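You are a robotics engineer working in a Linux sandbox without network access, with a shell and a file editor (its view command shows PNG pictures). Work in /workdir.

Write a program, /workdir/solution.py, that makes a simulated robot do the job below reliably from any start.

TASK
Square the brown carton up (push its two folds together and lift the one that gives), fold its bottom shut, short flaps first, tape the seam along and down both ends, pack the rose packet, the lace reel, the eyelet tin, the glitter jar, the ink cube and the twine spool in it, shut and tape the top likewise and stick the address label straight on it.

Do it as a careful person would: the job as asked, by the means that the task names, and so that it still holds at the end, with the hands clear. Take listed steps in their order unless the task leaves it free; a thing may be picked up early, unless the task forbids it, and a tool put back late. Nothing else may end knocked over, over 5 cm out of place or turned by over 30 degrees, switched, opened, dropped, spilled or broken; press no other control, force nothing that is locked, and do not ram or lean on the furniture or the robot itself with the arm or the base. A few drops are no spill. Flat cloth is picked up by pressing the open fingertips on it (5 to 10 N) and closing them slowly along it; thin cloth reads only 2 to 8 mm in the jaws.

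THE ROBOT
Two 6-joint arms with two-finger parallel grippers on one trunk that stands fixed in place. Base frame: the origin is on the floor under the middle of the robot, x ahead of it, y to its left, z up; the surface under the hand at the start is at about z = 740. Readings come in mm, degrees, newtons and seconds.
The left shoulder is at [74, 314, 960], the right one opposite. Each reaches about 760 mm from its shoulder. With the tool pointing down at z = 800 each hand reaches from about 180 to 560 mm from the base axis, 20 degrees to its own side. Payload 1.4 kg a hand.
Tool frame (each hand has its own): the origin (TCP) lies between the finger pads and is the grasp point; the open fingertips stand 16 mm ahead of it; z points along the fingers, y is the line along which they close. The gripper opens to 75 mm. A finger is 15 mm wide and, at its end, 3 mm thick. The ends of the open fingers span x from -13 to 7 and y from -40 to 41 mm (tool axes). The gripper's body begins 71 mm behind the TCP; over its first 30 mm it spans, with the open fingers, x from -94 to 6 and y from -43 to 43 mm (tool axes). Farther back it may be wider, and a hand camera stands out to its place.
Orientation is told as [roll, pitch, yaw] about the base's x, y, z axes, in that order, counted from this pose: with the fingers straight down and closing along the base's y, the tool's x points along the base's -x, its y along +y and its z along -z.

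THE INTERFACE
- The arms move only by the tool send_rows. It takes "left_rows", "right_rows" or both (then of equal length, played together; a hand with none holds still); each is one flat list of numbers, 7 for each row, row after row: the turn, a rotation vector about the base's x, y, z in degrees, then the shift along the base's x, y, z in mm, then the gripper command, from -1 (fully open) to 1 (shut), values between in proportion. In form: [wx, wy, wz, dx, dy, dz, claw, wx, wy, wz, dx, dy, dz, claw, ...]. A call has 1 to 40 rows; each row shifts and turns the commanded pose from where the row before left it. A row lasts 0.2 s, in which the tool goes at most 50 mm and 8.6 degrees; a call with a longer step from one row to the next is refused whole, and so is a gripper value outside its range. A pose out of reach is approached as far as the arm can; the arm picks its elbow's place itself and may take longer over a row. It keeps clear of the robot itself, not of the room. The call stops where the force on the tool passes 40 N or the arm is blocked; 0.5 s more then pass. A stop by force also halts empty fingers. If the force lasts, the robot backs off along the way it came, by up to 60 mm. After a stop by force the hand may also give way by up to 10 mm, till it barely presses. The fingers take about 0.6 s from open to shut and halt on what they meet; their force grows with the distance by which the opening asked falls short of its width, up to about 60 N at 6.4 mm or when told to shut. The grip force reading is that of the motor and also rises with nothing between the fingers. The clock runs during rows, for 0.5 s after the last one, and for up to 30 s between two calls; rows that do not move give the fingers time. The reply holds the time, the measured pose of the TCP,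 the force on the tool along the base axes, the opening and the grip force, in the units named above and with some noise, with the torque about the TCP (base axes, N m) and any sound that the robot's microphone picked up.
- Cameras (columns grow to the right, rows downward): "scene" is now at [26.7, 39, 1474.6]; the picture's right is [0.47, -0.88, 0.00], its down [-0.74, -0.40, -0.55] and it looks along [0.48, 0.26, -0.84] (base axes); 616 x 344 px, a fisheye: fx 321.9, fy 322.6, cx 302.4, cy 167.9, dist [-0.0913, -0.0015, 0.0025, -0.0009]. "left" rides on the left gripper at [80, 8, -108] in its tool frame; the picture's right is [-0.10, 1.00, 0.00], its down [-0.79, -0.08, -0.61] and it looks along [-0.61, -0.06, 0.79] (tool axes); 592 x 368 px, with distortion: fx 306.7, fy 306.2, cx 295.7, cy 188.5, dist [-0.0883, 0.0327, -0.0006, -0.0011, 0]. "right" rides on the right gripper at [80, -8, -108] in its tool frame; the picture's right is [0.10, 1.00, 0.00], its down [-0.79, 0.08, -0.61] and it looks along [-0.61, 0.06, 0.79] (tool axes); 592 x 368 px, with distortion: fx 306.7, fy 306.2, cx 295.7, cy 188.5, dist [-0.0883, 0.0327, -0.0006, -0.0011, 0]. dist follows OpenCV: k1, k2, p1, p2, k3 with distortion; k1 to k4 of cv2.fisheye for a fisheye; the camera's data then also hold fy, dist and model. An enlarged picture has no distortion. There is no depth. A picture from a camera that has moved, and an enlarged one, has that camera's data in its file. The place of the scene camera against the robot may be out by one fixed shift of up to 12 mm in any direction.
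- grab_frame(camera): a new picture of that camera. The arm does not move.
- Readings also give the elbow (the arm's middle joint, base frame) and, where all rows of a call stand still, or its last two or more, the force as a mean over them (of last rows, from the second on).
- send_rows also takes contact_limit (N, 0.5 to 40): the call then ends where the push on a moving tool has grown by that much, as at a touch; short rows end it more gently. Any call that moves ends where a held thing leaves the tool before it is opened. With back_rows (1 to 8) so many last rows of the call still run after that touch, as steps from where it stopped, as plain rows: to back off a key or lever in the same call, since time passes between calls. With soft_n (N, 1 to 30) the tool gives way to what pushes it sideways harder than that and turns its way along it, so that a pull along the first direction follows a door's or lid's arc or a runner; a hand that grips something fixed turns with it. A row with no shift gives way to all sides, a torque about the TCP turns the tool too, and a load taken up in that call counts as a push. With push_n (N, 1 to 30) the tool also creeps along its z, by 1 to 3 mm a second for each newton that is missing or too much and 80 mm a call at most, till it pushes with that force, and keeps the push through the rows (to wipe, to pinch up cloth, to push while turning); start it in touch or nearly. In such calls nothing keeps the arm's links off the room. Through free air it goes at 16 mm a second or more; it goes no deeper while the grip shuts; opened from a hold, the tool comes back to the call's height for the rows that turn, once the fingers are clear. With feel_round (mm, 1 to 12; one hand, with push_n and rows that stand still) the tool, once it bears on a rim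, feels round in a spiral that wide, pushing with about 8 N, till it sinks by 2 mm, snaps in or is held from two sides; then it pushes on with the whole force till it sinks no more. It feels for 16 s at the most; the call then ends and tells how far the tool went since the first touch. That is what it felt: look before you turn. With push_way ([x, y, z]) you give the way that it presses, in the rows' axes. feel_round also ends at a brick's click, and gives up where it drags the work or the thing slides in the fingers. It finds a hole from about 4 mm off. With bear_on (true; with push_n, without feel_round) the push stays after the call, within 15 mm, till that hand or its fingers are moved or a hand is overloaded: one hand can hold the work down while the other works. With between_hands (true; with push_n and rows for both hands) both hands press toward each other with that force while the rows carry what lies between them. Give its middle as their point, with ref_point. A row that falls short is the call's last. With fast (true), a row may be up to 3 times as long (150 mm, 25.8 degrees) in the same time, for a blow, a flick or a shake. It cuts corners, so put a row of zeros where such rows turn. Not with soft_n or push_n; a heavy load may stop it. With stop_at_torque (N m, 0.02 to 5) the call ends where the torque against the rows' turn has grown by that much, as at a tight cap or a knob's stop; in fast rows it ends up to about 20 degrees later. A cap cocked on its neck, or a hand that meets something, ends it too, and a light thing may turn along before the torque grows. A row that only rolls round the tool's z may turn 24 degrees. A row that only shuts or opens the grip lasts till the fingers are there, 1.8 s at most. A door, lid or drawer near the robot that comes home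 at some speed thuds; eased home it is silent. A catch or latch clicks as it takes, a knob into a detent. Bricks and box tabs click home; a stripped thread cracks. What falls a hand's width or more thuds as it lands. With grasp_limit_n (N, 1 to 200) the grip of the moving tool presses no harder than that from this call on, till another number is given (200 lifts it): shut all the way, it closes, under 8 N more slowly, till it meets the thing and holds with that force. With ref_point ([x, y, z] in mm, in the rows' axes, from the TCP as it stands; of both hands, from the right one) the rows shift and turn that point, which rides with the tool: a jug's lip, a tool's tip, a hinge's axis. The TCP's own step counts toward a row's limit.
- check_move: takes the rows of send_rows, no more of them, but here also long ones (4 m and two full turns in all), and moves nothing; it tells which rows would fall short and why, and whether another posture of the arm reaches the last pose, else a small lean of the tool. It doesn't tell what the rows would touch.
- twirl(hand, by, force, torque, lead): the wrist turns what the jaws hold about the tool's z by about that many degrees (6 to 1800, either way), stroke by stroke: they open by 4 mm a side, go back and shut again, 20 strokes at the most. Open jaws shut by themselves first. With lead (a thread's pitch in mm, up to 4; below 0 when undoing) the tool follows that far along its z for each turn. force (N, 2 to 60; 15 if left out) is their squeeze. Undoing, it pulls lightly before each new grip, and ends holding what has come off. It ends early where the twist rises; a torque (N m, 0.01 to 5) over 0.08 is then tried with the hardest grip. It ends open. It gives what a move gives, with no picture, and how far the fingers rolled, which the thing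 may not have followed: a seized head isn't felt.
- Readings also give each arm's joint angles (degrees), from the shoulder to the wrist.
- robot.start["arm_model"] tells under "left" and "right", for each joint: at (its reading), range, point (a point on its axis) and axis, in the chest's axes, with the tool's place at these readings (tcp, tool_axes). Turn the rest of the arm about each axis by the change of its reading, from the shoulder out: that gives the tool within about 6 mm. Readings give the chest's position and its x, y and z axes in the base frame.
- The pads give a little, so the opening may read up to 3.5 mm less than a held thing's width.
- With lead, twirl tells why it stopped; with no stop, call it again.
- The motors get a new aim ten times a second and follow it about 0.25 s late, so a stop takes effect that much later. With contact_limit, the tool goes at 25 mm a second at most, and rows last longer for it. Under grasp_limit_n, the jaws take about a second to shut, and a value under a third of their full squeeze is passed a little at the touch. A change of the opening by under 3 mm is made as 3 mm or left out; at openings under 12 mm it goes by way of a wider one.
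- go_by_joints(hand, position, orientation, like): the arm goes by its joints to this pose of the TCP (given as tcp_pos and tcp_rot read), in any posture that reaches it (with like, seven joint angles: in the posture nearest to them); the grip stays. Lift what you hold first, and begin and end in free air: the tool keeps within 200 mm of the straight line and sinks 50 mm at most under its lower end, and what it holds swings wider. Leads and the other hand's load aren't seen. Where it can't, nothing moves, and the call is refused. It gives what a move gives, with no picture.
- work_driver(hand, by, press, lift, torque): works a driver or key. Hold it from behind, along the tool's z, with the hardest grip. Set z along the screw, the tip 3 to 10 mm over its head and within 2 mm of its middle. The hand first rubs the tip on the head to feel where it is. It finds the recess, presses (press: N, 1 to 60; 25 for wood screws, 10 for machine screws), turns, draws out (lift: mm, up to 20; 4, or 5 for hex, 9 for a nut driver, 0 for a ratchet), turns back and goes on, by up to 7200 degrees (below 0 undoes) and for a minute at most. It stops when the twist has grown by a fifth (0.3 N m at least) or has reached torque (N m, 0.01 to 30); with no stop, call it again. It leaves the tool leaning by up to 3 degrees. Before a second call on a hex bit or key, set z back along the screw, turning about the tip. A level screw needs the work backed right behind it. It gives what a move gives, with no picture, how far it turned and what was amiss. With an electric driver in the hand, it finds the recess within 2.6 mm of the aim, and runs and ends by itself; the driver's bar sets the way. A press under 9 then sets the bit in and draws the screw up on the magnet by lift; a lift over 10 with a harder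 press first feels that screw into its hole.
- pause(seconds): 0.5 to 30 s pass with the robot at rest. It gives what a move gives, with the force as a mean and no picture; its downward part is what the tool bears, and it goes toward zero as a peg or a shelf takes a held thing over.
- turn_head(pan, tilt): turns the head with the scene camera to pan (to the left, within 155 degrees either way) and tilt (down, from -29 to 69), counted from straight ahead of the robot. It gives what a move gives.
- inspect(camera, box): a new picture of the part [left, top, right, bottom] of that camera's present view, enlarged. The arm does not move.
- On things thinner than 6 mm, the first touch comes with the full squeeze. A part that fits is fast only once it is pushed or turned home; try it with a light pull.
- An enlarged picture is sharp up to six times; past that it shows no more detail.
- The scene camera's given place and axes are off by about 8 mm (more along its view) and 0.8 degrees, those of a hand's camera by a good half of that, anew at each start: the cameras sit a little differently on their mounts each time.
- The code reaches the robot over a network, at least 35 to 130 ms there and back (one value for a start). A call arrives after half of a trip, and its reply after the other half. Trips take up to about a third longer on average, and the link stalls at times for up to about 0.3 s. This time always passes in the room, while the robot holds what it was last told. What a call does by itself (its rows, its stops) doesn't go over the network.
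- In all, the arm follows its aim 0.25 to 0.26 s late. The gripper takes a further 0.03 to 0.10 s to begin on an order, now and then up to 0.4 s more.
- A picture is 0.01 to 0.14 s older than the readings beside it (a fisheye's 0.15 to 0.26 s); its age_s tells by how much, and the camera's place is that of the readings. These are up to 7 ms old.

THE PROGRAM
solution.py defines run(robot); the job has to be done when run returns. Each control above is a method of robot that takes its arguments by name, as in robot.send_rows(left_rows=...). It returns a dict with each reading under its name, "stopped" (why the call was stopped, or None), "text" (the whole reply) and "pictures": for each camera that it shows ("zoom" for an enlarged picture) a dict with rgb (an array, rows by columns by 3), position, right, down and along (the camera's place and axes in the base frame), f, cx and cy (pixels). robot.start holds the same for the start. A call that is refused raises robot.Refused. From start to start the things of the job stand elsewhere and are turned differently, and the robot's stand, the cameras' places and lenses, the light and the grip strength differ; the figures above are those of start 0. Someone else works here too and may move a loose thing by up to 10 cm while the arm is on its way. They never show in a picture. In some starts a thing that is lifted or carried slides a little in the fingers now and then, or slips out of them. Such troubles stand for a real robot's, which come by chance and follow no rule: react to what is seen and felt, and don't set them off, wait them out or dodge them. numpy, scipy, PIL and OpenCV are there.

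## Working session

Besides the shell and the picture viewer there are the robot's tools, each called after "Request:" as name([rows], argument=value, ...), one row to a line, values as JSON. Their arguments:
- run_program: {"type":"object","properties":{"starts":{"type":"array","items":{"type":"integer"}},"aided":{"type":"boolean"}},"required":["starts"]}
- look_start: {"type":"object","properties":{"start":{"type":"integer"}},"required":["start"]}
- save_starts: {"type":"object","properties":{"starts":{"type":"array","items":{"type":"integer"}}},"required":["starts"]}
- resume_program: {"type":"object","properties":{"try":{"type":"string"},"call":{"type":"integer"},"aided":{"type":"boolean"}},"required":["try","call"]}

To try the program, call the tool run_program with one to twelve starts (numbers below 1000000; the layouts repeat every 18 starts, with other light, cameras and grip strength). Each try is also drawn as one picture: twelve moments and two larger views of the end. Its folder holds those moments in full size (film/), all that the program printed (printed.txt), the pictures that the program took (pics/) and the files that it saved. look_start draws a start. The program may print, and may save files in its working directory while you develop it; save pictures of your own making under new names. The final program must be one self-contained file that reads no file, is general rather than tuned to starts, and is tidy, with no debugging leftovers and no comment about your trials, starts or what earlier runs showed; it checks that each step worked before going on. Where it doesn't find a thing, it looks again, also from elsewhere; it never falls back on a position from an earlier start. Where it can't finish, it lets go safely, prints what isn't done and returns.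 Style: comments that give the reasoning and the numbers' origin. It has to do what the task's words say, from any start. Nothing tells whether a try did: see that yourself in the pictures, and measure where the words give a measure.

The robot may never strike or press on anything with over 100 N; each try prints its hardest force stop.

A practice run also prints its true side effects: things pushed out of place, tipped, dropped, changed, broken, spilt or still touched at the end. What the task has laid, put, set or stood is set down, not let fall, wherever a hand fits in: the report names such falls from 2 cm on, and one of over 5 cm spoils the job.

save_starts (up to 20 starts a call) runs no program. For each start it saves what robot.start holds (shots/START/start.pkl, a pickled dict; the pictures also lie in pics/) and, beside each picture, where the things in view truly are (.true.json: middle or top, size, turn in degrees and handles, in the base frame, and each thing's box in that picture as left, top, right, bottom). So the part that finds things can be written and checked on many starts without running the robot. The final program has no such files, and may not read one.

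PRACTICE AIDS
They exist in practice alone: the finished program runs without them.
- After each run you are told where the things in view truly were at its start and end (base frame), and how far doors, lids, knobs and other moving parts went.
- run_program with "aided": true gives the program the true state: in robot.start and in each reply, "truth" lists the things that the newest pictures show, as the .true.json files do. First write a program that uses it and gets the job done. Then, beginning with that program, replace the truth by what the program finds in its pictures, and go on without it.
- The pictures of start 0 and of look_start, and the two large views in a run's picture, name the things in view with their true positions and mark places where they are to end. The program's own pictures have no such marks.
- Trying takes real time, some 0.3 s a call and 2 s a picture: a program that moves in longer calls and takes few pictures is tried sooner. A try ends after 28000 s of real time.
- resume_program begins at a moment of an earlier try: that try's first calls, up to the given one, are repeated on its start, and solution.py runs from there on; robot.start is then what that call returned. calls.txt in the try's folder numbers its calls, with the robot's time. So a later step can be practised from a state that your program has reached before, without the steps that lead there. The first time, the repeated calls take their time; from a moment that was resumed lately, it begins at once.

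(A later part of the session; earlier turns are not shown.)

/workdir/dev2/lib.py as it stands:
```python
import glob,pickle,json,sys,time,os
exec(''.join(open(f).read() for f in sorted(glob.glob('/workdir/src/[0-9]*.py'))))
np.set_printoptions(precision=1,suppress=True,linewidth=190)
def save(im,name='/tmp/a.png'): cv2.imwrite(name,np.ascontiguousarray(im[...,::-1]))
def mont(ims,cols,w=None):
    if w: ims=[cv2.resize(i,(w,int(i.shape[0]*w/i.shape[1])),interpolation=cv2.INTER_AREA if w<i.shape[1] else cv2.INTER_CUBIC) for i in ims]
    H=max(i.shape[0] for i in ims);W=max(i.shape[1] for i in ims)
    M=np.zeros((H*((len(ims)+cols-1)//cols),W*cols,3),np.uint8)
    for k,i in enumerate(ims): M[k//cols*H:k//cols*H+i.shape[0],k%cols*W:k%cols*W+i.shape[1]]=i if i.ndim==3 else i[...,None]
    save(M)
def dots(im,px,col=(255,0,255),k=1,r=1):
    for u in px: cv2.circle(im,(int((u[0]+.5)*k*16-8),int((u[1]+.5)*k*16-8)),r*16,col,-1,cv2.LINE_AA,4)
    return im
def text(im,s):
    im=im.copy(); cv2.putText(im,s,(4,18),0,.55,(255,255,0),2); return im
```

```bash
cd /workdir && cat src/10_flat.py src/11_fold.py
```

```text
# ---------------------------------------------------------------- making room, squaring up

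WORK_X = 395.0                        # nearer, the base plate is in the tape gun's way


class Squaring(Handling):
    """Brings the flat carton to where both hands work well, and squares it up there."""

    def choose_places(self):
        """As near and as far right as may be, for the things to be packed lie on the left."""
        for y in range(-30, 101, 10):
            # The left hand needs 25 mm of table in front of the carton, and room from the base
            # plate; the balls that stand for the hand reach some 20 mm too far that way.
            for x in np.arange(max(390, self.rig.terrain.near_edge + 162), 480, 3):
                place = Place(vec(x, y, 0), -90)
                if self.left.room(self.pin(place, -14, TABLE).pushing(-5 * EZ)) > -12:
                    break
            fold = np.array([self.fold(place, angle) + v * place.v for angle in (0, 15, 30) for v in range(-140, 141, 20)])
            aims = [self.under_fold(place, 0, -25, 36), self.under_fold(place, 16, 20, 52)]
            if (min(block.distance(fold).min() for block in self.gun.blocks() + self.label.blocks()) > 15
                    and self.rig.terrain.distance(fold).min() > 5
                    and self.fits(self.right, aims, FULL_OPEN, ["carton"] + [item.name for item in self.items]) > 4):
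                break
        self.flat_place = place
        self.work = vec(WORK_X, np.clip(y - 40, -45, 20), 0)

    def flat_footprint(self, place):
        return Block(place(WIDTH / 2, 0, TABLE), place.axes, ((LENGTH + WIDTH) / 2 + 12, FLAP + 62, 50))

    def keep_out(self):
        """Where the flat carton will slide, the left hand will stop it, and the carton will stand."""
        start, end = self.carton.place, self.flat_place
        way = [Place(start.centre + share * (end.centre - start.centre), start.yaw + share * (end.yaw - start.yaw))
               for share in np.linspace(0, 1, 5)]
        return [*map(self.flat_footprint, way), Block(end(-150, 30, TABLE), end.axes, (65, 65, 50)),
                Block(at_height(self.work, TABLE) - 400 * EY, np.eye(3), (400, 565, 50))]

    def in_the_way(self, blocks):
        return sorted((item for item in self.items
                       if min(block.distance(item.place(0, 0, TABLE)) for block in blocks) < item.radius - 4),
                      key=lambda item: item.place.centre[1])

    def make_room(self):
        """Moves the things that are in the way; the far ones may have to wait for the carton's move."""
        self.choose_places()
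        for _ in range(2):
            for item in self.in_the_way(self.keep_out()):
                self.move_aside(item, self.keep_out())
        left_over = self.in_the_way(self.keep_out()[1:5])
        if left_over:
            raise Trouble(f"the {left_over[0].name} cannot be got out of the carton's way")
        self.slide_flat_carton()
        for item in self.in_the_way(self.keep_out()):
            if not self.move_aside(item, self.keep_out()):
                raise Trouble(f"the {item.name} cannot be got out of the way")

    def see_flat_carton(self):
        """Locates the flat carton with the scene camera."""
        eyes = self.eyes
        self.rig.park()
        place = eyes.find_flat_carton()
        view = eyes.take(around=[place(u, v, TABLE) for u in (-150, 320) for v in (-165, 165)])
        values = np.zeros(3)
        for reach in (25, 10, 4):
            edges = eyes.flat_edges(view, place.moved(values), reach)
            if len(edges[0]) < 40:
                raise Trouble("the flat carton's edges do not show")
            values = fit(lambda v: outline_misses(view, place.moved(v), edges), values, vec(30, 30, 6), reach / 3)
        self.note_carton(self.carton.but(place=place.moved(values)))
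        return self.carton.place

    def slide_flat_carton(self):
        arm, goal = self.right, self.flat_place
        spots = [(WIDTH / 2 + 25, v, TABLE + 13) for v in (-70, 0)]
        for _ in range(4):
            place = self.see_flat_carton()
            distance, twist = place.off(goal)
            if distance < 7 and twist < 3:
                return
            plan = self.plan_drag(arm, "carton", place, goal, spots, FULL_OPEN)
            if plan is None:
                break
            self.rig.travel(arm, self.pressing(place, *plan).shifted(70 * EZ), FULL_OPEN)
            self.drag(arm, place, goal, plan, FULL_OPEN, 8)
        raise Trouble("the flat carton could not be slid into place")

    def fold(self, place, angle):
        """The middle of the right fold, with the tube opened by an angle."""
        return place(LENGTH / 2 + (WIDTH + 2) * cos(angle), 0, TABLE + BOARD + WIDTH * sin(angle))

    def at_other_fold(self, aim, place, angle, force):
        """An aim that pushes the right fold at the left one; any higher would only tip the tube."""
        fold = self.fold(place, angle)
        return aim.pushing(force * unit(place(-LENGTH / 2, 0, TABLE) - fold), fold - 15 * place.v)

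    def under_fold(self, place, angle, depth, lean, force=0):
        """The right hand's lower finger, reaching `depth` past the right fold as that rises by `angle`."""
        axes = leaning(-place.u, lean, -place.v)
        point = self.fold(place, angle) - 15 * place.v + axes @ vec(0, -3, depth)
        point[2] = max(point[2], TABLE + 3)
        return self.at_other_fold(finger_aim(point, axes, -1), place, angle, force)

    def back_lean(self, angle):
        """The fold sticks to a finger's back as long as that faces the left fold to within 15 degrees."""
        return np.interp(angle, (8, 22, 48, 76, 101, 135), (24, 18, 9, 0, -9, -22))

    def behind_fold(self, place, angle, force=0, depth=19):
        """The shut right hand with the right fold on a finger's back, `depth` from the tip.

        The back slopes by 20 degrees, up to a ledge 77 mm from the tip.
        """
        axes = leaning(-place.u, self.back_lean(angle), -place.v)
        tip = self.fold(place, angle) - 25 * place.v + axes @ vec(0, -min(2 + 0.37 * depth, 25), depth)
        return self.at_other_fold(Aim(tip, axes), place, angle, force)

    def at_left_fold(self, place, u, lean, z=TABLE + 6):
        return Aim(place(u, -10, z), leaning(place.u, lean, -place.v))

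    def pin(self, place, depth, z):
        """The left hand's lower finger, `depth` in from the near edge of the left short flap."""
        return finger_aim(place(35, depth - SHORT_WALL / 2 - FLAP, z + 1), leaning(place.v, 36, -place.u), -1)

    def pin_lower_layer(self):
        """Sets a left fingertip on the lower long flap, which sticks out 3.5 mm from the short one above."""
        rig, arm, place = self.rig, self.left, self.carton.place
        rig.travel(arm, self.pin(place, -14, TABLE + 75), FULL_OPEN)
        rig.move(arm, self.pin(place, -14, TABLE + 5), step=15)
        table = TABLE + rig.bear(arm, self.pin(place, -14, TABLE), -5 * EZ)[2]
        for further in (0, 4, 8):
            # The tip goes into the gap between the layers, till it nudges the carton, and then down.
            rig.move(arm, arm.aim.slack(), self.pin(place, further - 9, table + 5.5), step=3)
            rig.settle(arm)
            rig.move(arm, self.pin(place, further + 5, table + 5.5), self.pin(place, further + 7, table + BOARD), step=2)
            if rig.bear(arm, arm.aim.shifted(1.5 * place.v), -14 * EZ)[2] > -1.7:
                return
        rig.lift_off(arm, 70 * EZ)
        raise Trouble("the finger does not get on the carton's lower layer")

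    def prime(self):
        """Pushing the folds together only jams a tube that lies dead flat, so the right fold is
        first lifted a little while the lower layer is pinned.  The creases keep a third of that."""
        rig, left, right = self.rig, self.left, self.right
        place = self.carton.place
        beside = self.under_fold(place, 0, 0, 36).shifted(10 * place.u)
        rig.travel(right, beside.shifted(70 * EZ), FULL_OPEN)
        rig.move(right, beside.shifted(3 * EZ), step=15)
        beside = beside.shifted(rig.bear(right, beside.shifted(-2 * EZ), -4 * EZ)[2] * EZ)
        rig.move(right, beside.shifted(2 * EZ), step=3)
        self.pin_lower_layer()
        self.mark("pinned")
        rig.move(right, beside.shifted(-6 * place.u))
        rig.settle(right)
        lifting = [self.under_fold(place, *at).pushing(2 * (EZ - place.u)) for at in ((6, 14, 36), (14, 20, 40), (16, 22, 52))]
        rig.move(right, beside.shifted(-19 * place.u), *lifting, step=4)
        rig.wait(3)
        self.mark("primed")
        rig.follow({left: [left.aim.slack().shifted(shift) for shift in (4 * EZ, 14 * EZ - 10 * place.v)],
                    right: [right.aim.slack()]}, step=3)
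        rig.shift(left, 70 * EZ - 6 * place.v, step=25)
        self.note_carton(self.carton.but(corner=15))

    def stop_left_fold(self):
        """The left hand's shut fingers stand on the table against the left fold."""
        rig, arm, place = self.rig, self.left, self.carton.place
        rig.travel(arm, self.at_left_fold(place, -138, 25, TABLE + 100), 0)
        rig.move(arm, self.at_left_fold(place, -138, 25, TABLE + 5), step=12)
        rig.settle(arm)
        rig.move(arm, self.at_left_fold(place, -124, 25, TABLE + 5).pushing(place.u), step=4)
        rig.bear(arm, self.at_left_fold(place, -124, 25, TABLE + 1), -10 * EZ)
        self.mark("stop")

    def squeeze(self, aim):
        """Takes the right hand to an aim while the left one braces; tells how far short it stays."""
        stop, u = self.left.aim, self.carton.place.u
        braced = stop.slack().pushing(0.7 * norm(aim.force) * u - 10 * EZ)
        self.rig.follow({self.right: [aim], self.left: [braced]}, step=5, rest=1)
        self.mark("push")
        return self.right.lag @ u

    def push_ajar(self):
        """The first push is the hardest, and the fold would slide up a bare finger.  So it is taken
        into the corner between finger and palm.  Still flat, the tube stops the hand 15 mm short."""
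        rig, place = self.rig, self.carton.place
        scoop = [self.under_fold(place, *at) for at in ((4, 8, 36), (12, 20, 42), (22, 45, 55), (32, 60, 54))]
        rig.move(self.right, *scoop[2:], step=6)
        if all(self.squeeze(self.under_fold(place, 37, 84, 51, force)) > 3 for force in (5, 10, 16, 24)):
            raise Trouble("the carton does not open")
        # The jaws take no wider angle.  Held there for a while, the tube comes to rest at 8 degrees.
        rig.wait(8)
        self.squeeze(scoop[3])
        rig.move(self.right, *scoop[2::-1], scoop[0].shifted(25 * place.u + 5 * EZ), step=5)
        self.right.jaws = 0
        rig.move(self.right, self.behind_fold(place, 8).shifted(25 * place.u + 20 * EZ), step=6)
        self.note_carton(self.carton.but(corner=8))

    def push_square(self):
        """The shut right hand carries the right fold up its arc.  Returns the place as that hand felt it."""
        felt, corner = self.carton.place, self.carton.corner
        self.rig.move(self.right, self.behind_fold(felt, corner).shifted(12 * felt.u), step=6)
        for _ in range(2):
            felt = Place(felt(self.squeeze(self.behind_fold(felt, corner, 5)), 0, 0), felt.yaw)
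        for angle in (14, 22, 34, 48, 62, 76):
            # A hand that meets nothing swings 20 mm past its aim.
            if angle > corner and self.squeeze(self.behind_fold(felt, angle, 7)) < -15 and corner < 15:
                raise Trouble("the carton's fold slipped off the finger")
        return felt

    def over_bend(self, felt):
        """Let go at 90 degrees, the tube falls back to 30.  Bent to its limit of 135, it keeps 90."""
        rig, left, right, start = self.rig, self.left, self.right, self.carton.place
        slide = max((self.flat_place(83, 0, 0) - start.centre) @ start.u, 0)

        def slid(place, angle):
            return Place(place(slide * max(cos(angle) / cos(119), 0), 0, 0), place.yaw)

        def pressing(angle, force):
            place = slid(felt, 119)
            aim = self.behind_fold(place, angle, force / 5, depth=74 + 18 * sin(self.back_lean(angle)))
            return aim.pushing(-force * EZ, self.fold(place, angle))

        # The left hand slides the lower wall along, while the right one holds the upper wall back.
        for angle, lean in ((84, 30), (92, 37), (101, 45), (110, 52), (119, 58)):
            sliding = self.at_left_fold(slid(start, angle), -124 + 12 * cos(angle), lean, TABLE + 12)
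            rig.follow({right: [self.behind_fold(slid(felt, angle), angle, 5, depth=(angle - 40) / 2)],
                        left: [sliding.pushing(4 * start.u)]}, step=6)
        self.mark("bent")
        # The ledge comes down on the upper wall; from then on the table's grip holds the lower one.
        rig.move(right, self.behind_fold(slid(felt, 119), 119, 5, depth=62), pressing(123, 8), step=5)
        place = slid(start, 119)
        rig.move(left, left.aim.slack().shifted(-30 * place.u + 4 * EZ), step=6)
        rig.move(left, self.at_left_fold(place, -236, 58, TABLE + 70), self.at_left_fold(place, -336, 30, TABLE + 180), step=25)
        self.mark("alone")
        rig.move(right, pressing(129, 9), pressing(135, 10), step=5)
        rig.wait(12)
        self.mark("held")
        rig.move(right, *[pressing(angle, 0) for angle in (130, 118, 106)], pressing(100, 0).shifted(12 * EZ), step=6)
        rig.shift(right, 35 * EZ + 25 * place.u, step=6)
        self.mark("freed")
        rig.move(right, Aim(right.aim.tip + 90 * EZ + 40 * place.u, leaning(place.v, 20)), step=25)
        self.note_carton(self.carton.but(place=place, corner=93))

    def square_up(self):
        """Opens the lying tube to a right angle, from flat or from wherever a failed go has left it."""
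        if self.carton.corner < 7:
            self.slide_flat_carton()
            self.prime()
            self.stop_left_fold()
            self.push_ajar()
        else:
            self.stop_left_fold()
            place = self.carton.place
            self.rig.travel(self.right, self.behind_fold(place, self.carton.corner).shifted(25 * place.u + 40 * EZ), 0)
        self.over_bend(self.push_square())
        corner = self.see_carton(["corner"]).corner
        if not 82 < corner < 102:
            raise Trouble(f"the carton's corner rests at {corner:.0f} degrees")

    def see_carton(self, loose=(), guesses=None, park=True):
        """Locates the carton with the scene camera, near its last place and then farther off.

        `loose` names the angles that are in doubt; after a mishap it may look like any of `guesses`.
        """
        guesses = guesses or [self.carton]
        if park:
            self.rig.park()
        corners = np.array([plate.centre + plate.axes @ (plate.half * (a, b, 0)) for guess in guesses
                            for plate in guess.plates() for a in (-1, 1) for b in (-1, 1)])
        for reach, twist in ((25, 10), (115, 30), (170, 90)):
            margin = (reach + 15 + twist / 2) * (EX + EY)
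            view = self.eyes.take(around=np.r_[corners + margin, corners - margin])
            share, carton = max((self.eyes.fit_carton(view, guess, loose, reach, twist) for guess in guesses),
                                key=lambda pair: pair[0])
            if share > (0.6 if reach > 25 else 0.75):           # of its outline that shows where it should
                self.note_carton(carton)
                moved = min(guess.place.off(carton.place)[0] for guess in guesses)
                return self.see_carton(loose, park=False) if reach > 25 and moved > 10 else carton
        raise Trouble("the carton does not look as it should")

    def mark(self, word):
        pass


# ------------------------------------------------------------- standing up, folding flaps

PINCH = 20                            # N on the board


class Folding(Squaring):
    """Stands the carton up, turns it and folds its upper flaps.

    A hand can only push a flap sideways, for the far flap is out of reach from behind.  So the
    short flaps are folded with the carton crosswise, and the long ones after a quarter turn.
    """

    def pinch(self, aim, depth):
        """Takes a flap with the left hand."""
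        rig, arm = self.rig, self.left
        rig.travel(arm, aim.back(depth), 48)
        rig.move(arm, aim.back(depth / 2))
        rig.settle(arm, within=1.5)
        rig.move(arm, aim)
        if not 1.5 < rig.grip(arm, 0, PINCH) < 6:
            self.unpinch(-depth * aim.axes[:, 2])
            raise Trouble("the fingers missed the carton's flap")

    def unpinch(self, retreat):
        self.rig.grip(self.left, 45)
        self.rig.shift(self.left, retreat)

    def stand_up(self):
        """Lifts the lying tube by its upper bottom flap and sets it on end, bottom up."""
        place, corner = self.carton.place, self.carton.corner
        middle = place(WIDTH / 2 * cos(corner), 0, TABLE + BOARD + WIDTH / 2)
        tip = place(20 + WIDTH * cos(corner), -110, TABLE + WIDTH * sin(corner) + 1.5 * BOARD)
        flat = tool_axes(place.v * cos(50) + place.u * sin(50), -place.u)      # in the flap's plane

        def carrying(tipped, share, lift):
            rotation = turn(EZ, share * (-90 - place.yaw)) @ turn(-place.u, tipped)
            height = TABLE + (LONG_WALL / 2 + FLAP) * sin(tipped) + (WIDTH / 2 + BOARD) * cos(tipped) + lift
            centre = at_height(middle + share * (self.work - middle), height)
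            return Aim(centre + rotation @ (tip - middle), rotation @ flat).pushing(1.1 * EZ, centre)

        # The hand cannot lie level here, so it bends the flap up till the tube follows.
        self.pinch(Aim(tip, turn(-place.u, 18) @ flat), 52)
        self.mark("pinched")
        stages = ((14, 0, 6), (25, 0.3, 15), (45, 0.7, 22), (65, 1, 22), (85, 1, 20), (90, 1, 15))
        self.rig.move(self.left, *[carrying(*stage) for stage in stages], step=12)
        self.rig.move(self.left, carrying(90, 1, 1).slack(), step=4)
        self.unpinch(42 * EZ + 50 * EY)
        self.note_carton(Carton(Place(self.work, -90), corner=corner))
        self.see_carton(["corner"])

    def erect(self):
        if self.carton.corner > 7:                              # not the first go
            place = self.carton.place if self.carton.lying else self.flat_place
            self.see_carton(["corner"], [Carton(Place(self.work, -90))]
                            + [Carton(place, lying=True, corner=corner) for corner in (3, 20, 40, 65, 90)])
        if self.carton.lying and self.carton.corner < 82:
            self.square_up()
        if self.carton.lying:
            self.stand_up()

    def on_flap(self, outward, hinge, radius, angle, lean, camera_side, force, away=0):
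        """A shut hand on a flap that is folded in by `angle`, `radius` from its hinge."""
        along, normal = EZ * cos(angle) - outward * sin(angle), outward * cos(angle) + EZ * sin(angle)
        tip = hinge + radius * along + (4 + away) * normal
        return Aim(tip, leaning(-outward, lean, camera_side)).pushing(-force * normal)

    def on_shorts(self, angles, away=0):
        carton, paths = self.carton, {}
        for arm in self.rig.arms:
            outward = carton.place.u * arm.side * np.sign(carton.place.u[1])
            hinge = carton.place(0, 0, carton.middle + SHORT_WALL / 2) + outward * (LENGTH + BOARD) / 2
            # The hand rights itself to stay off the rim, but leans enough to clear the other hand.
            paths[arm] = [self.on_flap(outward, hinge, 62, angle, np.interp(angle, (0, 90, 130, 150, 170), (55, 35, 30, 22, 12)),
                                       outward, 0 if away else np.interp(angle, (0, 60), (0, 3.5)),
                                       away + np.interp(angle, (100, 140), (0, 3))) for angle in angles]
        return paths

    def fold_shorts(self, deepest):
        """A crease keeps about 0.6 of the angle it was held at, so the flaps go far into the box."""
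        rig = self.rig
        self.see_carton()
        for arm, (aim,) in self.on_shorts([0], 40).items():
            rig.travel(arm, aim, 0)
        rig.follow(self.on_shorts([0, 15, 30, 45, 60, 75, 90, 105, 120, 135, 147, deepest]), step=7)
        rig.wait(10)
        self.mark("shorts")
        rig.follow(self.on_shorts([147, 135, 120, 105, 90]), step=10)
        rig.follow(self.on_shorts([80, 60], 25), step=12)
        self.note_carton(self.carton.but(short=(92, 92)))

    def bring(self, yaw, centre, lift):
        """Takes the standing carton to a place, crosswise (yaw 90) or lengthwise (180).

        It is held by the long flap that is on the far side in the one, on the left in the other.
        """
        end = Place(centre, yaw)

        def holding(share, up):
            place = Place(start.centre + share * (end.centre - start.centre), start.yaw + share * (end.yaw - start.yaw))
            return Aim(place(20, -(WIDTH + BOARD) / 2, self.carton.rim + FLAP - 24 + up), leaning(-place.u, 50))

        for _ in range(3):
            seen = self.see_carton().place
            start = Place(seen.centre, 135 + wrap(seen.yaw - 135, 180))
            distance, twist = start.off(end)
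            if distance < 14 and twist < 6:
                return
            self.pinch(holding(0, 0), 75)
            self.rig.move(self.left, *[holding(share, lift) for share in np.linspace(0, 1, 7)], step=12)
            self.rig.move(self.left, holding(1, 0), step=4)
            self.unpinch(42 * EZ + 50 * end.u)
            self.note_carton(self.carton.but(place=Place(end.centre, seen.yaw + end.yaw - start.yaw)))
        raise Trouble("the carton does not stay where it is put")

    def seam(self):
        """The carton's place with u pointing away from the robot."""
        return Place(self.carton.place.centre, wrap(self.carton.place.yaw, 180))

    def on_longs(self, angles, away=0):
        place, paths = self.seam(), {}
        for arm in self.rig.arms:
            outward = place.v * arm.side
            hinge = place(0, arm.side * (WIDTH + BOARD) / 2, self.carton.rim)
            paths[arm] = [self.on_flap(outward, hinge, 55, angle, np.interp(angle, (0, 90), (55, 40)), -place.u,
                                       0 if away else np.interp(angle, (0, 60, 80, 90), (0, 4, 6, 10)), away) for angle in angles]
        return paths

    def astride(self, across, above, force=0):
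        """The left hand with one open finger on each long flap, near the robot's end of the seam."""
        place = self.seam()
        axes = leaning(heading(place.yaw - 35), 35)
        return Aim(place(-70, across, self.carton.top + 3 + above) + 3 * axes[:, 0], axes).pushing(-force * EZ)

    def fold_longs(self):
        """The long flaps spring back, so the left hand ends up holding both.  False if they jam."""
        rig, left, right = self.rig, self.left, self.right
        for arm, (aim,) in self.on_longs([0], 40).items():
            rig.travel(arm, aim, 0)
        rig.follow(self.on_longs([0, 15, 30, 45, 60, 70, 80, 90]), step=6, rest=2)
        self.mark("longs")
        if max(arm.lag[2] for arm in rig.arms) > 7:
            rig.follow(self.on_longs([70, 45, 20], 15))
            return False
        rig.wait(3)
        rig.move(left, *self.on_longs([75, 60])[left], *self.on_longs([50], 35)[left], step=10)
        left.jaws = FULL_OPEN
        rig.move(left, self.astride(8, 80), step=20)
        rig.move(left, self.astride(8, 35), self.astride(0, 1), self.astride(0, 0, 14), step=5, rest=1)
        self.mark("astride")
        self.note_carton(self.carton.but(long=(90, 90), short=(90, 90)))
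        rig.move(right, right.aim.slack().shifted(25 * EZ - 10 * self.seam().v), step=6)
        rig.shift(right, 40 * EZ - 120 * self.seam().v, step=25)
        return True
```

```bash
cd /workdir && cat src/12_tape.py src/13_pack.py src/14_label.py
```

```text
# --------------------------------------------------------------------------------- taping

# In the gun's frame (u from the handle to the roller, v to the blade's side, z up as it lies).
ROLLER, ROLLER_RADIUS = vec(234, -33, 0), 12.5
GUN_MIDDLE, GUN_WEIGHT = vec(125, 10, -5), 4.8
GUN_BALLS = vec((-45, 0, 0, 18), (0, 0, 0, 18), (55, 30, 0, 30), (127, 28, 0, 56), (185, -15, 0, 38), (228, -22, 0, 36))
HANDLE_HEIGHT = TABLE + 29
ROLLING = 9                           # N on the roller; tape takes hold from about 6 N


class GunGrip:
    """How the right hand holds the gun's handle: `along` it, and leaning toward the roller."""

    def __init__(self, along, lean, camera_side):
        self.camera_side = camera_side
        self.axes = tool_axes(vec(sin(lean), 0, -cos(lean)), camera_side * EX)
        self.tip = along * EX + TIP_AHEAD * self.axes[:, 2]

    def at(self, origin, axes, borne=1):
        aim = Aim(origin + axes @ self.tip, axes @ self.axes)
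        return aim.pushing(borne * GUN_WEIGHT * EZ, origin + axes @ GUN_MIDDLE)

    def lying(self, place, lift=0, borne=0):
        return self.at(place(0, 0, HANDLE_HEIGHT + lift), place.axes, borne)

    def rolling(self, roller, axes, force=ZERO):
        return self.at(roller - axes @ ROLLER, axes).pushing(force, roller)

    def gun_in(self, pose):
        """The gun's origin and axes, given the hand's pose."""
        axes = pose.axes @ self.axes.T
        return pose.tip - axes @ self.tip, axes

    def cargo(self):
        return np.c_[(GUN_BALLS[:, :3] - self.tip) @ self.axes, GUN_BALLS[:, 3]]


# Taping needs the camera toward the roller, and for that the gun has to lie turned to the left.
# As it lies at first it takes another grip, more upright the nearer it is to the base plate.
TAPING_GRIP = GunGrip(40, 22, 1)
CARRYING_GRIPS = [GunGrip(30, lean, -1) for lean in (25, 12, 0, -10, 35)]


class Taping(Folding):
    """Handles the tape gun.  It is drawn toward the robot, nose down."""

    gun_home = gun_rest = None        # where it belongs, and where it waits between the seams

    def gun_ease(self, grip, place):
        return self.fits(self.right, [grip.lying(place), grip.lying(place, 90), grip.lying(place, 45, 1)], 56, [self.gun.name])

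    def carrying_grip(self, *places):
        return max(CARRYING_GRIPS, key=lambda grip: min(12, *(self.gun_ease(grip, place) for place in places)))

    def choose_gun_rest(self, carrying):
        """A free place beside the work where both grips reach the gun."""
        terrain, rated = self.rig.terrain, []
        for x, y, yaw in grid(np.arange(250, 400, 15), np.arange(-500, -360, 15), (55, 65, 75)).reshape(-1, 3):
            place = Place(vec(x, y, 0), yaw)
            centres = place(0, 0, TABLE + 10) + GUN_BALLS[:, :3] @ place.axes.T
            room = min((terrain.distance(centres) - GUN_BALLS[:, 3]).min(),
                       (norm((centres - self.work)[:, :2]) - GUN_BALLS[:, 3]).min() - 150,     # the turning carton
                       terrain.read(terrain.to_edge, centres[3:]).min() - 25)
            if room > 3:
                rated.append((min(room, 15, *(self.gun_ease(grip, place) for grip in (carrying, TAPING_GRIP)))
                              - norm(place.centre - vec(300, -410, 0)) / 50 - abs(yaw - 65) / 10, place))
        rating, place = max(rated, key=lambda pair: pair[0], default=(-9, None))
        if rating < -2:
            raise Trouble("there is no room to lay the tape gun ready")
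        return place

    def take_gun(self, grip):
        rig, arm, gun = self.rig, self.right, self.gun
        # The fingers hide the gun from the hand's camera unless the hand stands off to that side.
        rig.travel(arm, grip.lying(gun.place, 135).shifted(70 * grip.camera_side * gun.place.u + 20 * gun.place.v), FULL_OPEN)
        self.look("over")
        if not self.still_there(arm, gun):
            raise Trouble("the tape gun has been moved")
        arm.jaws = 56
        rig.move(arm, grip.lying(gun.place, 80), grip.lying(gun.place, 40), step=20)
        rig.settle(arm, within=1)
        rig.move(arm, grip.lying(gun.place))
        rig.settle(arm, within=1.5)
        if not 18 < rig.grip(arm, 0) < 26:
            rig.grip(arm, 56)
            raise Trouble("the fingers missed the tape gun's handle")
        rig.move(arm, grip.lying(gun.place, 3, 1), grip.lying(gun.place, 60, 1), step=8, rest=1)
        arm.cargo = grip.cargo()
        rig.obstacles[gun.name] = []

    def lay_gun(self, grip, place):
        rig, arm = self.rig, self.right
        rig.travel(arm, grip.lying(place, 60, 1))
        rig.move(arm, grip.lying(place, 12, 1))
        rig.settle(arm, within=1.5)
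        rig.move(arm, grip.lying(place, 0, 1), grip.lying(place), step=3)
        rig.grip(arm, 56)
        arm.cargo = arm.cargo[:0]
        rig.move(arm, grip.lying(place, 90), step=20)
        self.note(self.gun, place)

    def lay_gun_ready(self):
        self.look_for(self.gun)
        if self.gun_home and self.gun.place.off(self.gun_rest)[0] < 25 and self.gun_ease(TAPING_GRIP, self.gun.place) > 2:
            return
        grip = self.carrying_grip(self.gun.place)
        self.gun_rest = self.choose_gun_rest(grip)
        self.take_gun(grip)
        self.gun_home = self.gun_home or self.gun.place
        self.lay_gun(grip, self.gun_rest)
        self.look_for(self.gun)

    def return_gun(self):
        self.look_for(self.gun)
        grip = self.carrying_grip(self.gun.place, self.gun_home)
        self.take_gun(grip)
        self.lay_gun(grip, self.gun_home)
        self.look_for(self.gun)
        distance, twist = self.gun.place.off(self.gun_home)
        if distance > 25 or twist > 10:
            raise Trouble("the tape gun is not back in its place")

    def tape_shut(self):
        """Folds the long flaps and tapes them; False if they jam on the short ones."""
        rig, grip = self.rig, TAPING_GRIP
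        self.lay_gun_ready()
        self.see_carton(["long"])
        if not self.fold_longs():
            return False
        self.take_gun(grip)
        try:
            self.tape_seam(grip)
        except Trouble:
            for arm in rig.arms:
                rig.back_off(arm)
            raise
        finally:
            self.lay_gun(grip, self.gun_rest)
        self.see_carton()
        return True

    def look(self, word):
        pass

    def beside_tape(self, above, force=0):
        """The shut left hand on the left long flap, clear of the gun."""
        place = self.seam()
        return Aim(place(-40, 60, self.carton.top + 3 + above), leaning(-place.v, 46, -place.u)).pushing(-force * EZ)

    def tape_seam(self, grip):
        rig, left, right, place = self.rig, self.left, self.right, self.seam()
        wall, top = LENGTH / 2 + BOARD + ROLLER_RADIUS, ROLLER_RADIUS
        drift = np.zeros((2, 3))      # a shift and a turn that keep the roller on its track

        def roll(u, z, slope, force=(0, 0), step=4):
            roller, push = place(u, 0, self.carton.top + z), force[0] * place.u + force[1] * EZ
            axes = spin(drift[1]) @ place.axes @ turn(EY, slope) @ turn(EX, 90)
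            rig.follow({right: [grip.rolling(roller + drift[0], axes, push)],
                        left: [hold.pushing(-0.7 * force[0] * place.u)]}, step=step)
            origin, axes = grip.gun_in(right.pose)
            missing = roller - origin - axes @ ROLLER
            drift[0] = np.clip(drift[0] + 0.5 * (missing - push * (missing @ push) / (push @ push + 1e-9)), -12, 12)
            drift[1] = np.clip(drift[1] + 0.5 * np.degrees(np.cross(axes[:, 2], -place.v)), -5, 5)
            self.rolled(grip, u, z, slope, force, drift.ravel())

        hold = left.aim.pushing(-6 * EZ)
        rig.travel(right, grip.rolling(place(120, -130, self.carton.top + 40), place.axes @ turn(EY, 66) @ turn(EX, 90)))
        for u, z, slope in ((135, 36, 70), (160, 10, 73), (152, -54, 75)):
            roll(u, z, slope, step=15)
        rips = rig.heard("rip")
        roll(wall, -54, 75, (-3, 0))
        for z in (-54, -46, -36, -26, -14):
            roll(wall, z, 75, (-ROLLING, 0))
        # The end walls jut out under the flaps, and a roller that cuts a corner gets caught there.
        roll(wall, -12, 75, (-1, 0))
        roll(wall + 3, 18, 73, step=6)
        roll(106, 20, 72, step=6)
        roll(106, top, 72, (0, -4))
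        for u in (104, 90, 76, 62):
            roll(u, top, 72, (0, -ROLLING))
        self.mark("half")
        # The tape holds the flaps now, and the left hand makes way.
        rig.lift_off(left, 20 * EZ + 12 * place.v)
        left.jaws = 0
        rig.move(left, left.aim.shifted(50 * place.v), self.beside_tape(20), self.beside_tape(6), step=10)
        rig.bear(left, self.beside_tape(0), -20 * EZ)
        hold = left.aim
        for u in np.linspace(48, -108, 12):
            roll(u, top, np.interp(u, (-108, 60), (40, 72)), (0, -ROLLING), 5)
        roll(-112, top, 40, (0, -1))
        roll(-wall - 4, 14, 40, step=6)
        roll(-wall - 10, -18, 40, step=6)
        roll(-wall, -17, 40, (3, 0))
        for z in (-14, -22, -32, -42, -52):
            roll(-wall, z, 42, (ROLLING, 0))
        self.mark("near")
        # Raising the handle brings the blade down on the tape.
        for slope in (48, 54, 60):
            roll(-wall, -52, slope, (5, 0))
        for u, z in ((-150, -50), (-165, -20), (-165, 40)):
            roll(u, z, 62, step=8)
        rig.lift_off(left, 60 * EZ + 40 * place.v)
        self.mark("taped")
        # The tape rips off its roll audibly every 20 mm: 12 times along the seam, 3 down each end.
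        if rig.heard("rip") - rips < 18:
            raise Trouble("the tape did not take hold all the way")

    def rolled(self, *a):
        pass


# ------------------------------------------------------------------- turning over, packing

FLOOR = TABLE + 2 * BOARD

# The short flaps will sweep both ends of the box, so everything goes into three rows across its
# middle.  For each place: u (to the right) and v (away from the robot) where a thing is set
# down, the height of what it stands on, and the least and most that the hand can lean there.
PLACES = {"lace reel": (-23, 18, 0, (-8, -4)), "eyelet tin": (31, 18, 0, (11, 20)), "rose packet": (0, -20, 0, (-4, 6)),
          "glitter jar": (27, 1, 0, (9, 19)), "twine spool": (-21, 1, 0, (-8, -3)), "ink cube": (3, 1, 38, (-4, 8))}


class Packing(Taping):
    """Turns the carton right way up and fills it."""

    def turn_over(self):
        """Held between two fingertips below and behind its middle, the lifted carton swings over."""
        self.see_carton()
        rig, place = self.rig, self.seam()
        inward = {arm: -arm.side * place.v for arm in rig.arms}
        spots = {arm: place(-25, 0, TABLE + 96) - (WIDTH / 2 + BOARD + 1) * way for arm, way in inward.items()}

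        def aim(arm, u, z, twist, out=0, force=0):
            # The walls are slippery to the fingers' corners, but not to their backs.
            return Aim(spots[arm] + u * place.u + z * EZ - out * inward[arm],
                       turn(place.v, twist) @ leaning(inward[arm], 48, -place.u)).pushing(force * inward[arm])

        def both(*stages, **options):
            rig.follow({arm: [aim(arm, *stage) for stage in stages] for arm in rig.arms}, **options)

        for arm in rig.arms:
            rig.travel(arm, aim(arm, 0, 20, -22, 25), 0)
        both((0, 0, -22, 10))
        rig.settle(*rig.arms, within=1.5)
        both((0, 0, -22), (0, 0, -22, -2, 3), step=3, rest=1)
        for arm, way in inward.items():
            spots[arm] = spots[arm] + way * ((arm.pose.tip - spots[arm]) @ way)
        both((0, 0, -22, 0, 8), step=4, rest=1)
        both((0, 104, -22, 0, 8), step=4, rest=5)
        self.mark("hanging")
        # Friction stops it a third short of upright; the hands turn it on, and the table does the rest.
        both((0, 104, 12, 0, 8), step=8, rest=2)
        self.mark("twisted")
        both((15, 80, 12, 0, 8), (50, 60, 12, 0, 8), (65, 40, 12, 0, 8), step=4)
        self.mark("low")
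        both((65, 15, 12, 0, 8), (60, -5, 12, 0, 8), step=4, rest=1)
        self.mark("down")
        both((60, -5, 12), (60, -5, 12, 10), step=4)
        both((60, 30, 0, 35))
        self.note_carton(Carton(Place(place(35, 0, 0), self.carton.place.yaw), corner=180 - self.carton.corner, shut_below=True))
        self.see_carton(["corner"])

    def crosswise(self):
        """The carton's place with u to the right."""
        return Place(self.carton.place.centre, -90 + wrap(self.carton.place.yaw + 90, 180))

    def way_in(self, aim):
        """Aims from above the flaps down to near one in the box.  High up, the hand must lean to reach."""
        outward = unit(at_height(aim.tip - self.left.points[0], 0))
        middle = self.crosswise()(0, 0, 0)
        return [Aim(at_height(aim.tip + share * (middle - aim.tip), TABLE + z), turn(np.cross(outward, EZ), lean) @ aim.axes)
                for z, lean, share in ((235, 16, 0.5), (165, 5, 0.5), (115, 0, 0.3), (90, 0, 0))]

    def in_box(self, grasp):
        """The aim that sets a held thing on its place, tilted if the hand cannot lean as it did."""
        box, thing = self.crosswise(), grasp.thing
        u, v, height, leans = PLACES[thing.name]
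        lean = np.clip(grasp.pitch, *leans)
        tilt = lean - grasp.pitch
        foot = box(u, v, FLOOR + height + thing.size[0] / 2 * sin(abs(tilt)))
        own = Place(ZERO, box.yaw - grasp.yaw)
        upright, rotation = grasp.at(own, 0), turn(box.v, -tilt)
        return Aim(foot + rotation @ upright.tip, rotation @ upright.axes)

    def take_for_packing(self, thing):
        """Picks a thing up with a lean that suits its place in the box."""
        low, high = PLACES[thing.name][3]
        for _ in range(6):
            grasps = [g for g in self.grasps(self.left, thing, thing.place) if low - 16 <= g.pitch <= high + 16]
            if not grasps and not self.move_aside(thing, self.round_carton()):
                break
            grasp = min(grasps, key=lambda g: max(low - g.pitch, g.pitch - high, 0) // 6, default=None)
            if grasp and self.pick(grasp):
                return grasp
        raise Trouble(f"the left hand gets no hold on the {thing.name}")

    def round_carton(self):
        box = self.crosswise()
        return [Block(box(200, 0, TABLE), box.axes, (LENGTH / 2 + 255, 190, 50))]

    def pack(self, name):
        rig, arm, thing = self.rig, self.left, next(item for item in self.items if item.name == name)
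        grasp = self.take_for_packing(thing)
        self.see_carton(park=False)
        aim = self.in_box(grasp)
        way = self.way_in(aim)
        rig.travel(arm, way[0])
        if not self.holds(grasp):
            raise Trouble(f"the {thing.name} slipped out of the fingers")
        self.mark("way0")
        rig.move(arm, *way[1:], step=15)
        self.mark("way3")
        rig.settle(arm, within=1.2)
        self.mark("settled")
        rig.move(arm, aim.shifted(10 * EZ), step=8)
        rig.move(arm, aim.shifted(-EZ), step=3)
        self.mark("set")
        rig.grip(arm, thing.size[1] + 6)
        arm.cargo = arm.cargo[:0]
        rig.move(arm, aim.shifted(30 * EZ), step=8)
        u, v = PLACES[thing.name][:2]
        if abs(v) > 5:
            self.push_to_wall(thing, u, v, aim.axes)
        rig.move(arm, *way[::-1], step=20)
        box = self.crosswise()
        rig.travel(arm, Aim(box(-70, 0, TABLE + 235), leaning(box.u, 0)), FULL_OPEN)
        self.packed(thing)

    def push_to_wall(self, thing, u, v, axes):
        """The hand is too wide to set a thing down by a wall, so the shut fingers push it there."""
        rig, arm, box, side = self.rig, self.left, self.crosswise(), np.sign(v)
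        # The fingers' backs slope; they meet its upper edge 8 mm from their middle.
        first, last = abs(v) - thing.size[1] / 2 - 8 - 5, WIDTH / 2 - thing.size[1] - 8
        aims = [Aim(box(u, side * at, FLOOR + thing.height - 13) + 3 * axes[:, 0], axes) for at in (first, last)]
        rig.grip(arm, 0)
        rig.move(arm, aims[0].shifted(28 * EZ), aims[0], step=8)
        rig.move(arm, aims[1], step=4)
        rig.settle(arm, within=1.5)
        self.mark("pushed")
        rig.move(arm, aims[1].shifted(20 * EZ - 4 * side * box.v))

    def packed(self, thing):
        pass


# ------------------------------------------------------------------------------ the label

class Labelling(Packing):
    """Sticks the label where the instruction card shows it: lengthwise, midway along one flap."""

    def take_label(self):
        """Pinches the 22 mm that jut out of the feeder, and peels the rest off."""
        rig, arm = self.rig, self.right
        self.look_for(self.label)
        feeder = Place(self.label.place.centre, wrap(self.label.place.yaw, 180))
        aim = Aim(feeder(-45, 0, TABLE + self.label.height), leaning(feeder.u, 65, -feeder.v))
        rig.travel(arm, aim.shifted(12 * EZ - 50 * feeder.u), 30)
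        rig.move(arm, aim.shifted(-20 * feeder.u))
        rig.settle(arm)
        rig.move(arm, aim, step=5)
        rig.settle(arm, within=1.2)
        rig.grip(arm, 0, PINCH)
        self.mark("label")
        rig.move(arm, aim.shifted(15 * EZ), aim.shifted(50 * EZ - 10 * feeder.u), step=4)
        rig.move(arm, aim.shifted(130 * EZ - 70 * feeder.u))
        arm.cargo = vec((0, 0, 35, 42), (0, 20, 80, 45))
        rig.obstacles[self.label.name] = []
        if arm.width < 0.2:
            raise Trouble("the fingers missed the label")

    def lay_label(self):
        """The drooping far edge sticks first; the hand then swings down round it and slips out."""
        rig, arm, place = self.rig, self.right, self.seam()

        def at(u, above):
            return Aim(place(u, -43, self.carton.top + above), leaning(place.u, 62, -place.v))

        rig.travel(arm, at(-15, 125))
        rig.move(arm, at(-15, 85))
        rig.settle(arm)
        rig.move(arm, at(-19, 64), at(-29, 45), at(-37, 25), at(-42, 9), step=3)
        arm.jaws, arm.cargo = 12, arm.cargo[:0]
        rig.move(arm, at(-42, 14), rest=5)
        rig.move(arm, at(-55, 13), at(-75, 14), step=3)
        rig.move(arm, at(-110, 70))

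    def label_on_carton(self):
        place, top = self.see_carton().place, self.carton.top
        view = self.eyes.take(around=[place(u, v, top) for u in (-140, 140) for v in (-110, 110)])
        return self.eyes.find(view, self.label, place.centre, 80, base=top - self.label.height)

    def stick_label(self):
        rig, arm = self.rig, self.right
        if not self.label_on_carton():
            self.take_label()
            self.lay_label()
        found = self.label_on_carton()
        if not found:
            raise Trouble("the label is not on the carton")
        place = Place(found.centre, wrap(found.yaw, 180))
        # Dabs, for wiping would drag the carton along.
        dabs = [self.pressing(place, (u, 0, self.carton.top), 0, 15) for u in np.linspace(46, -46, 5)]
        rig.travel(arm, dabs[0].shifted(60 * EZ), 44)
        for aim in dabs:
            rig.move(arm, aim.shifted(8 * EZ))
            rig.bear(arm, aim, -10 * EZ)
            self.mark("dab")
            rig.lift_off(arm, 10 * EZ)
        rig.shift(arm, 50 * EZ)
        askew = abs(wrap(place.yaw - self.carton.place.yaw, 180))
        if askew > 5:
            print(f"The label sits {askew:.0f} degrees askew.")
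```

```bash
cd /workdir && ls runs/080_start1/h* runs/080_start2/h* && cat dev2/spy.py | head -80 && cat dev2/v.py && python3 dev2/v.py 2 592 runs/080_start1/h*.png runs/080_start2/h*.png
```

```text
runs/080_start1/h228.pkl
runs/080_start1/h228_over.png
runs/080_start1/h258.pkl
runs/080_start1/h258_over.png
runs/080_start2/h272.pkl
runs/080_start2/h272_over.png
runs/080_start2/h301.pkl
runs/080_start2/h301_over.png


# ---- dev harness
import pickle, builtins, time, base64, traceback, json
np.set_printoptions(precision=1, suppress=True, linewidth=200)
_out = open('out.txt', 'w')
def log(*a): builtins.print(*a, file=_out, flush=True)
class Spy:
    def __init__(s, robot, n=0):
        s.robot, s.n, s.start, s.Refused = robot, n, robot.start, robot.Refused
        s.truth, s.clock, s.now = {}, robot.start.get('clock', 0), {}; s.note(robot.start)
    def note(s, r):
        if r.get('truth'):
            s.now = {t['name']: t for t in r['truth']}; s.truth.update(s.now)
        s.clock = r.get('clock', s.clock)
        for l in r.get('text', '').split('\n'):
            if 'out of reach' in l: log('   !', s.n, l[:160])
        if r.get('stopped'): log('   ! stopped', s.n, str(r['stopped'])[:100])
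    def __getattr__(s, name):
        f = getattr(s.robot, name)
        def call(**k):
            s.n += 1; r = f(**k); s.note(r); return r
        return call
def freeze(o):
    if isinstance(o, Spy): return ('@spy',)
    if isinstance(o, Arm): return ('@arm', o.name)
    if isinstance(o, Rig): return ('@rig',)
    if type(o).__name__ in ('Cameras', 'Eyes', 'TrueEyes'): return ('@eyes',)
    if isinstance(o, dict): return ('@dict', [(freeze(k), freeze(v)) for k, v in o.items()])
    if isinstance(o, (list, tuple)): return ('@list' if isinstance(o, list) else '@tuple', [freeze(v) for v in o])
    if hasattr(o, '__dict__') and type(o).__name__ in globals(): return ('@obj', type(o).__name__, freeze(vars(o)))
    return o
def thaw(o, refs):
    if not isinstance(o, tuple): return o
    if o[0] == '@dict': return {thaw(k, refs): thaw(v, refs) for k, v in o[1]}
    if o[0] == '@list': return [thaw(v, refs) for v in o[1]]
    if o[0] == '@tuple': return tuple(thaw(v, refs) for v in o[1])
    if o[0] == '@obj':
        x = object.__new__(globals()[o[1]]); vars(x).update(thaw(o[2], refs)); return x
    return refs[o[-1]]
def restore(job, frozen):
    rig=job.rig; D=thaw(frozen,{'left':rig.left,'right':rig.right,'@rig':rig,'@eyes':job.eyes,'@spy':rig.robot})
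    vars(job).update(D['job']); vars(rig).update(D['rig']); vars(job.eyes).update(D['eyes'])
    for a,v in zip(rig.arms,D['arms']): vars(a).update(v)
    return D
exec(open('/workdir/dev2/lib.py').read())
import sys
fs=sys.argv[3:]
mont([text(cv2.imread(f)[...,::-1],os.path.basename(f)) for f in fs],int(sys.argv[1]),int(sys.argv[2]))
```

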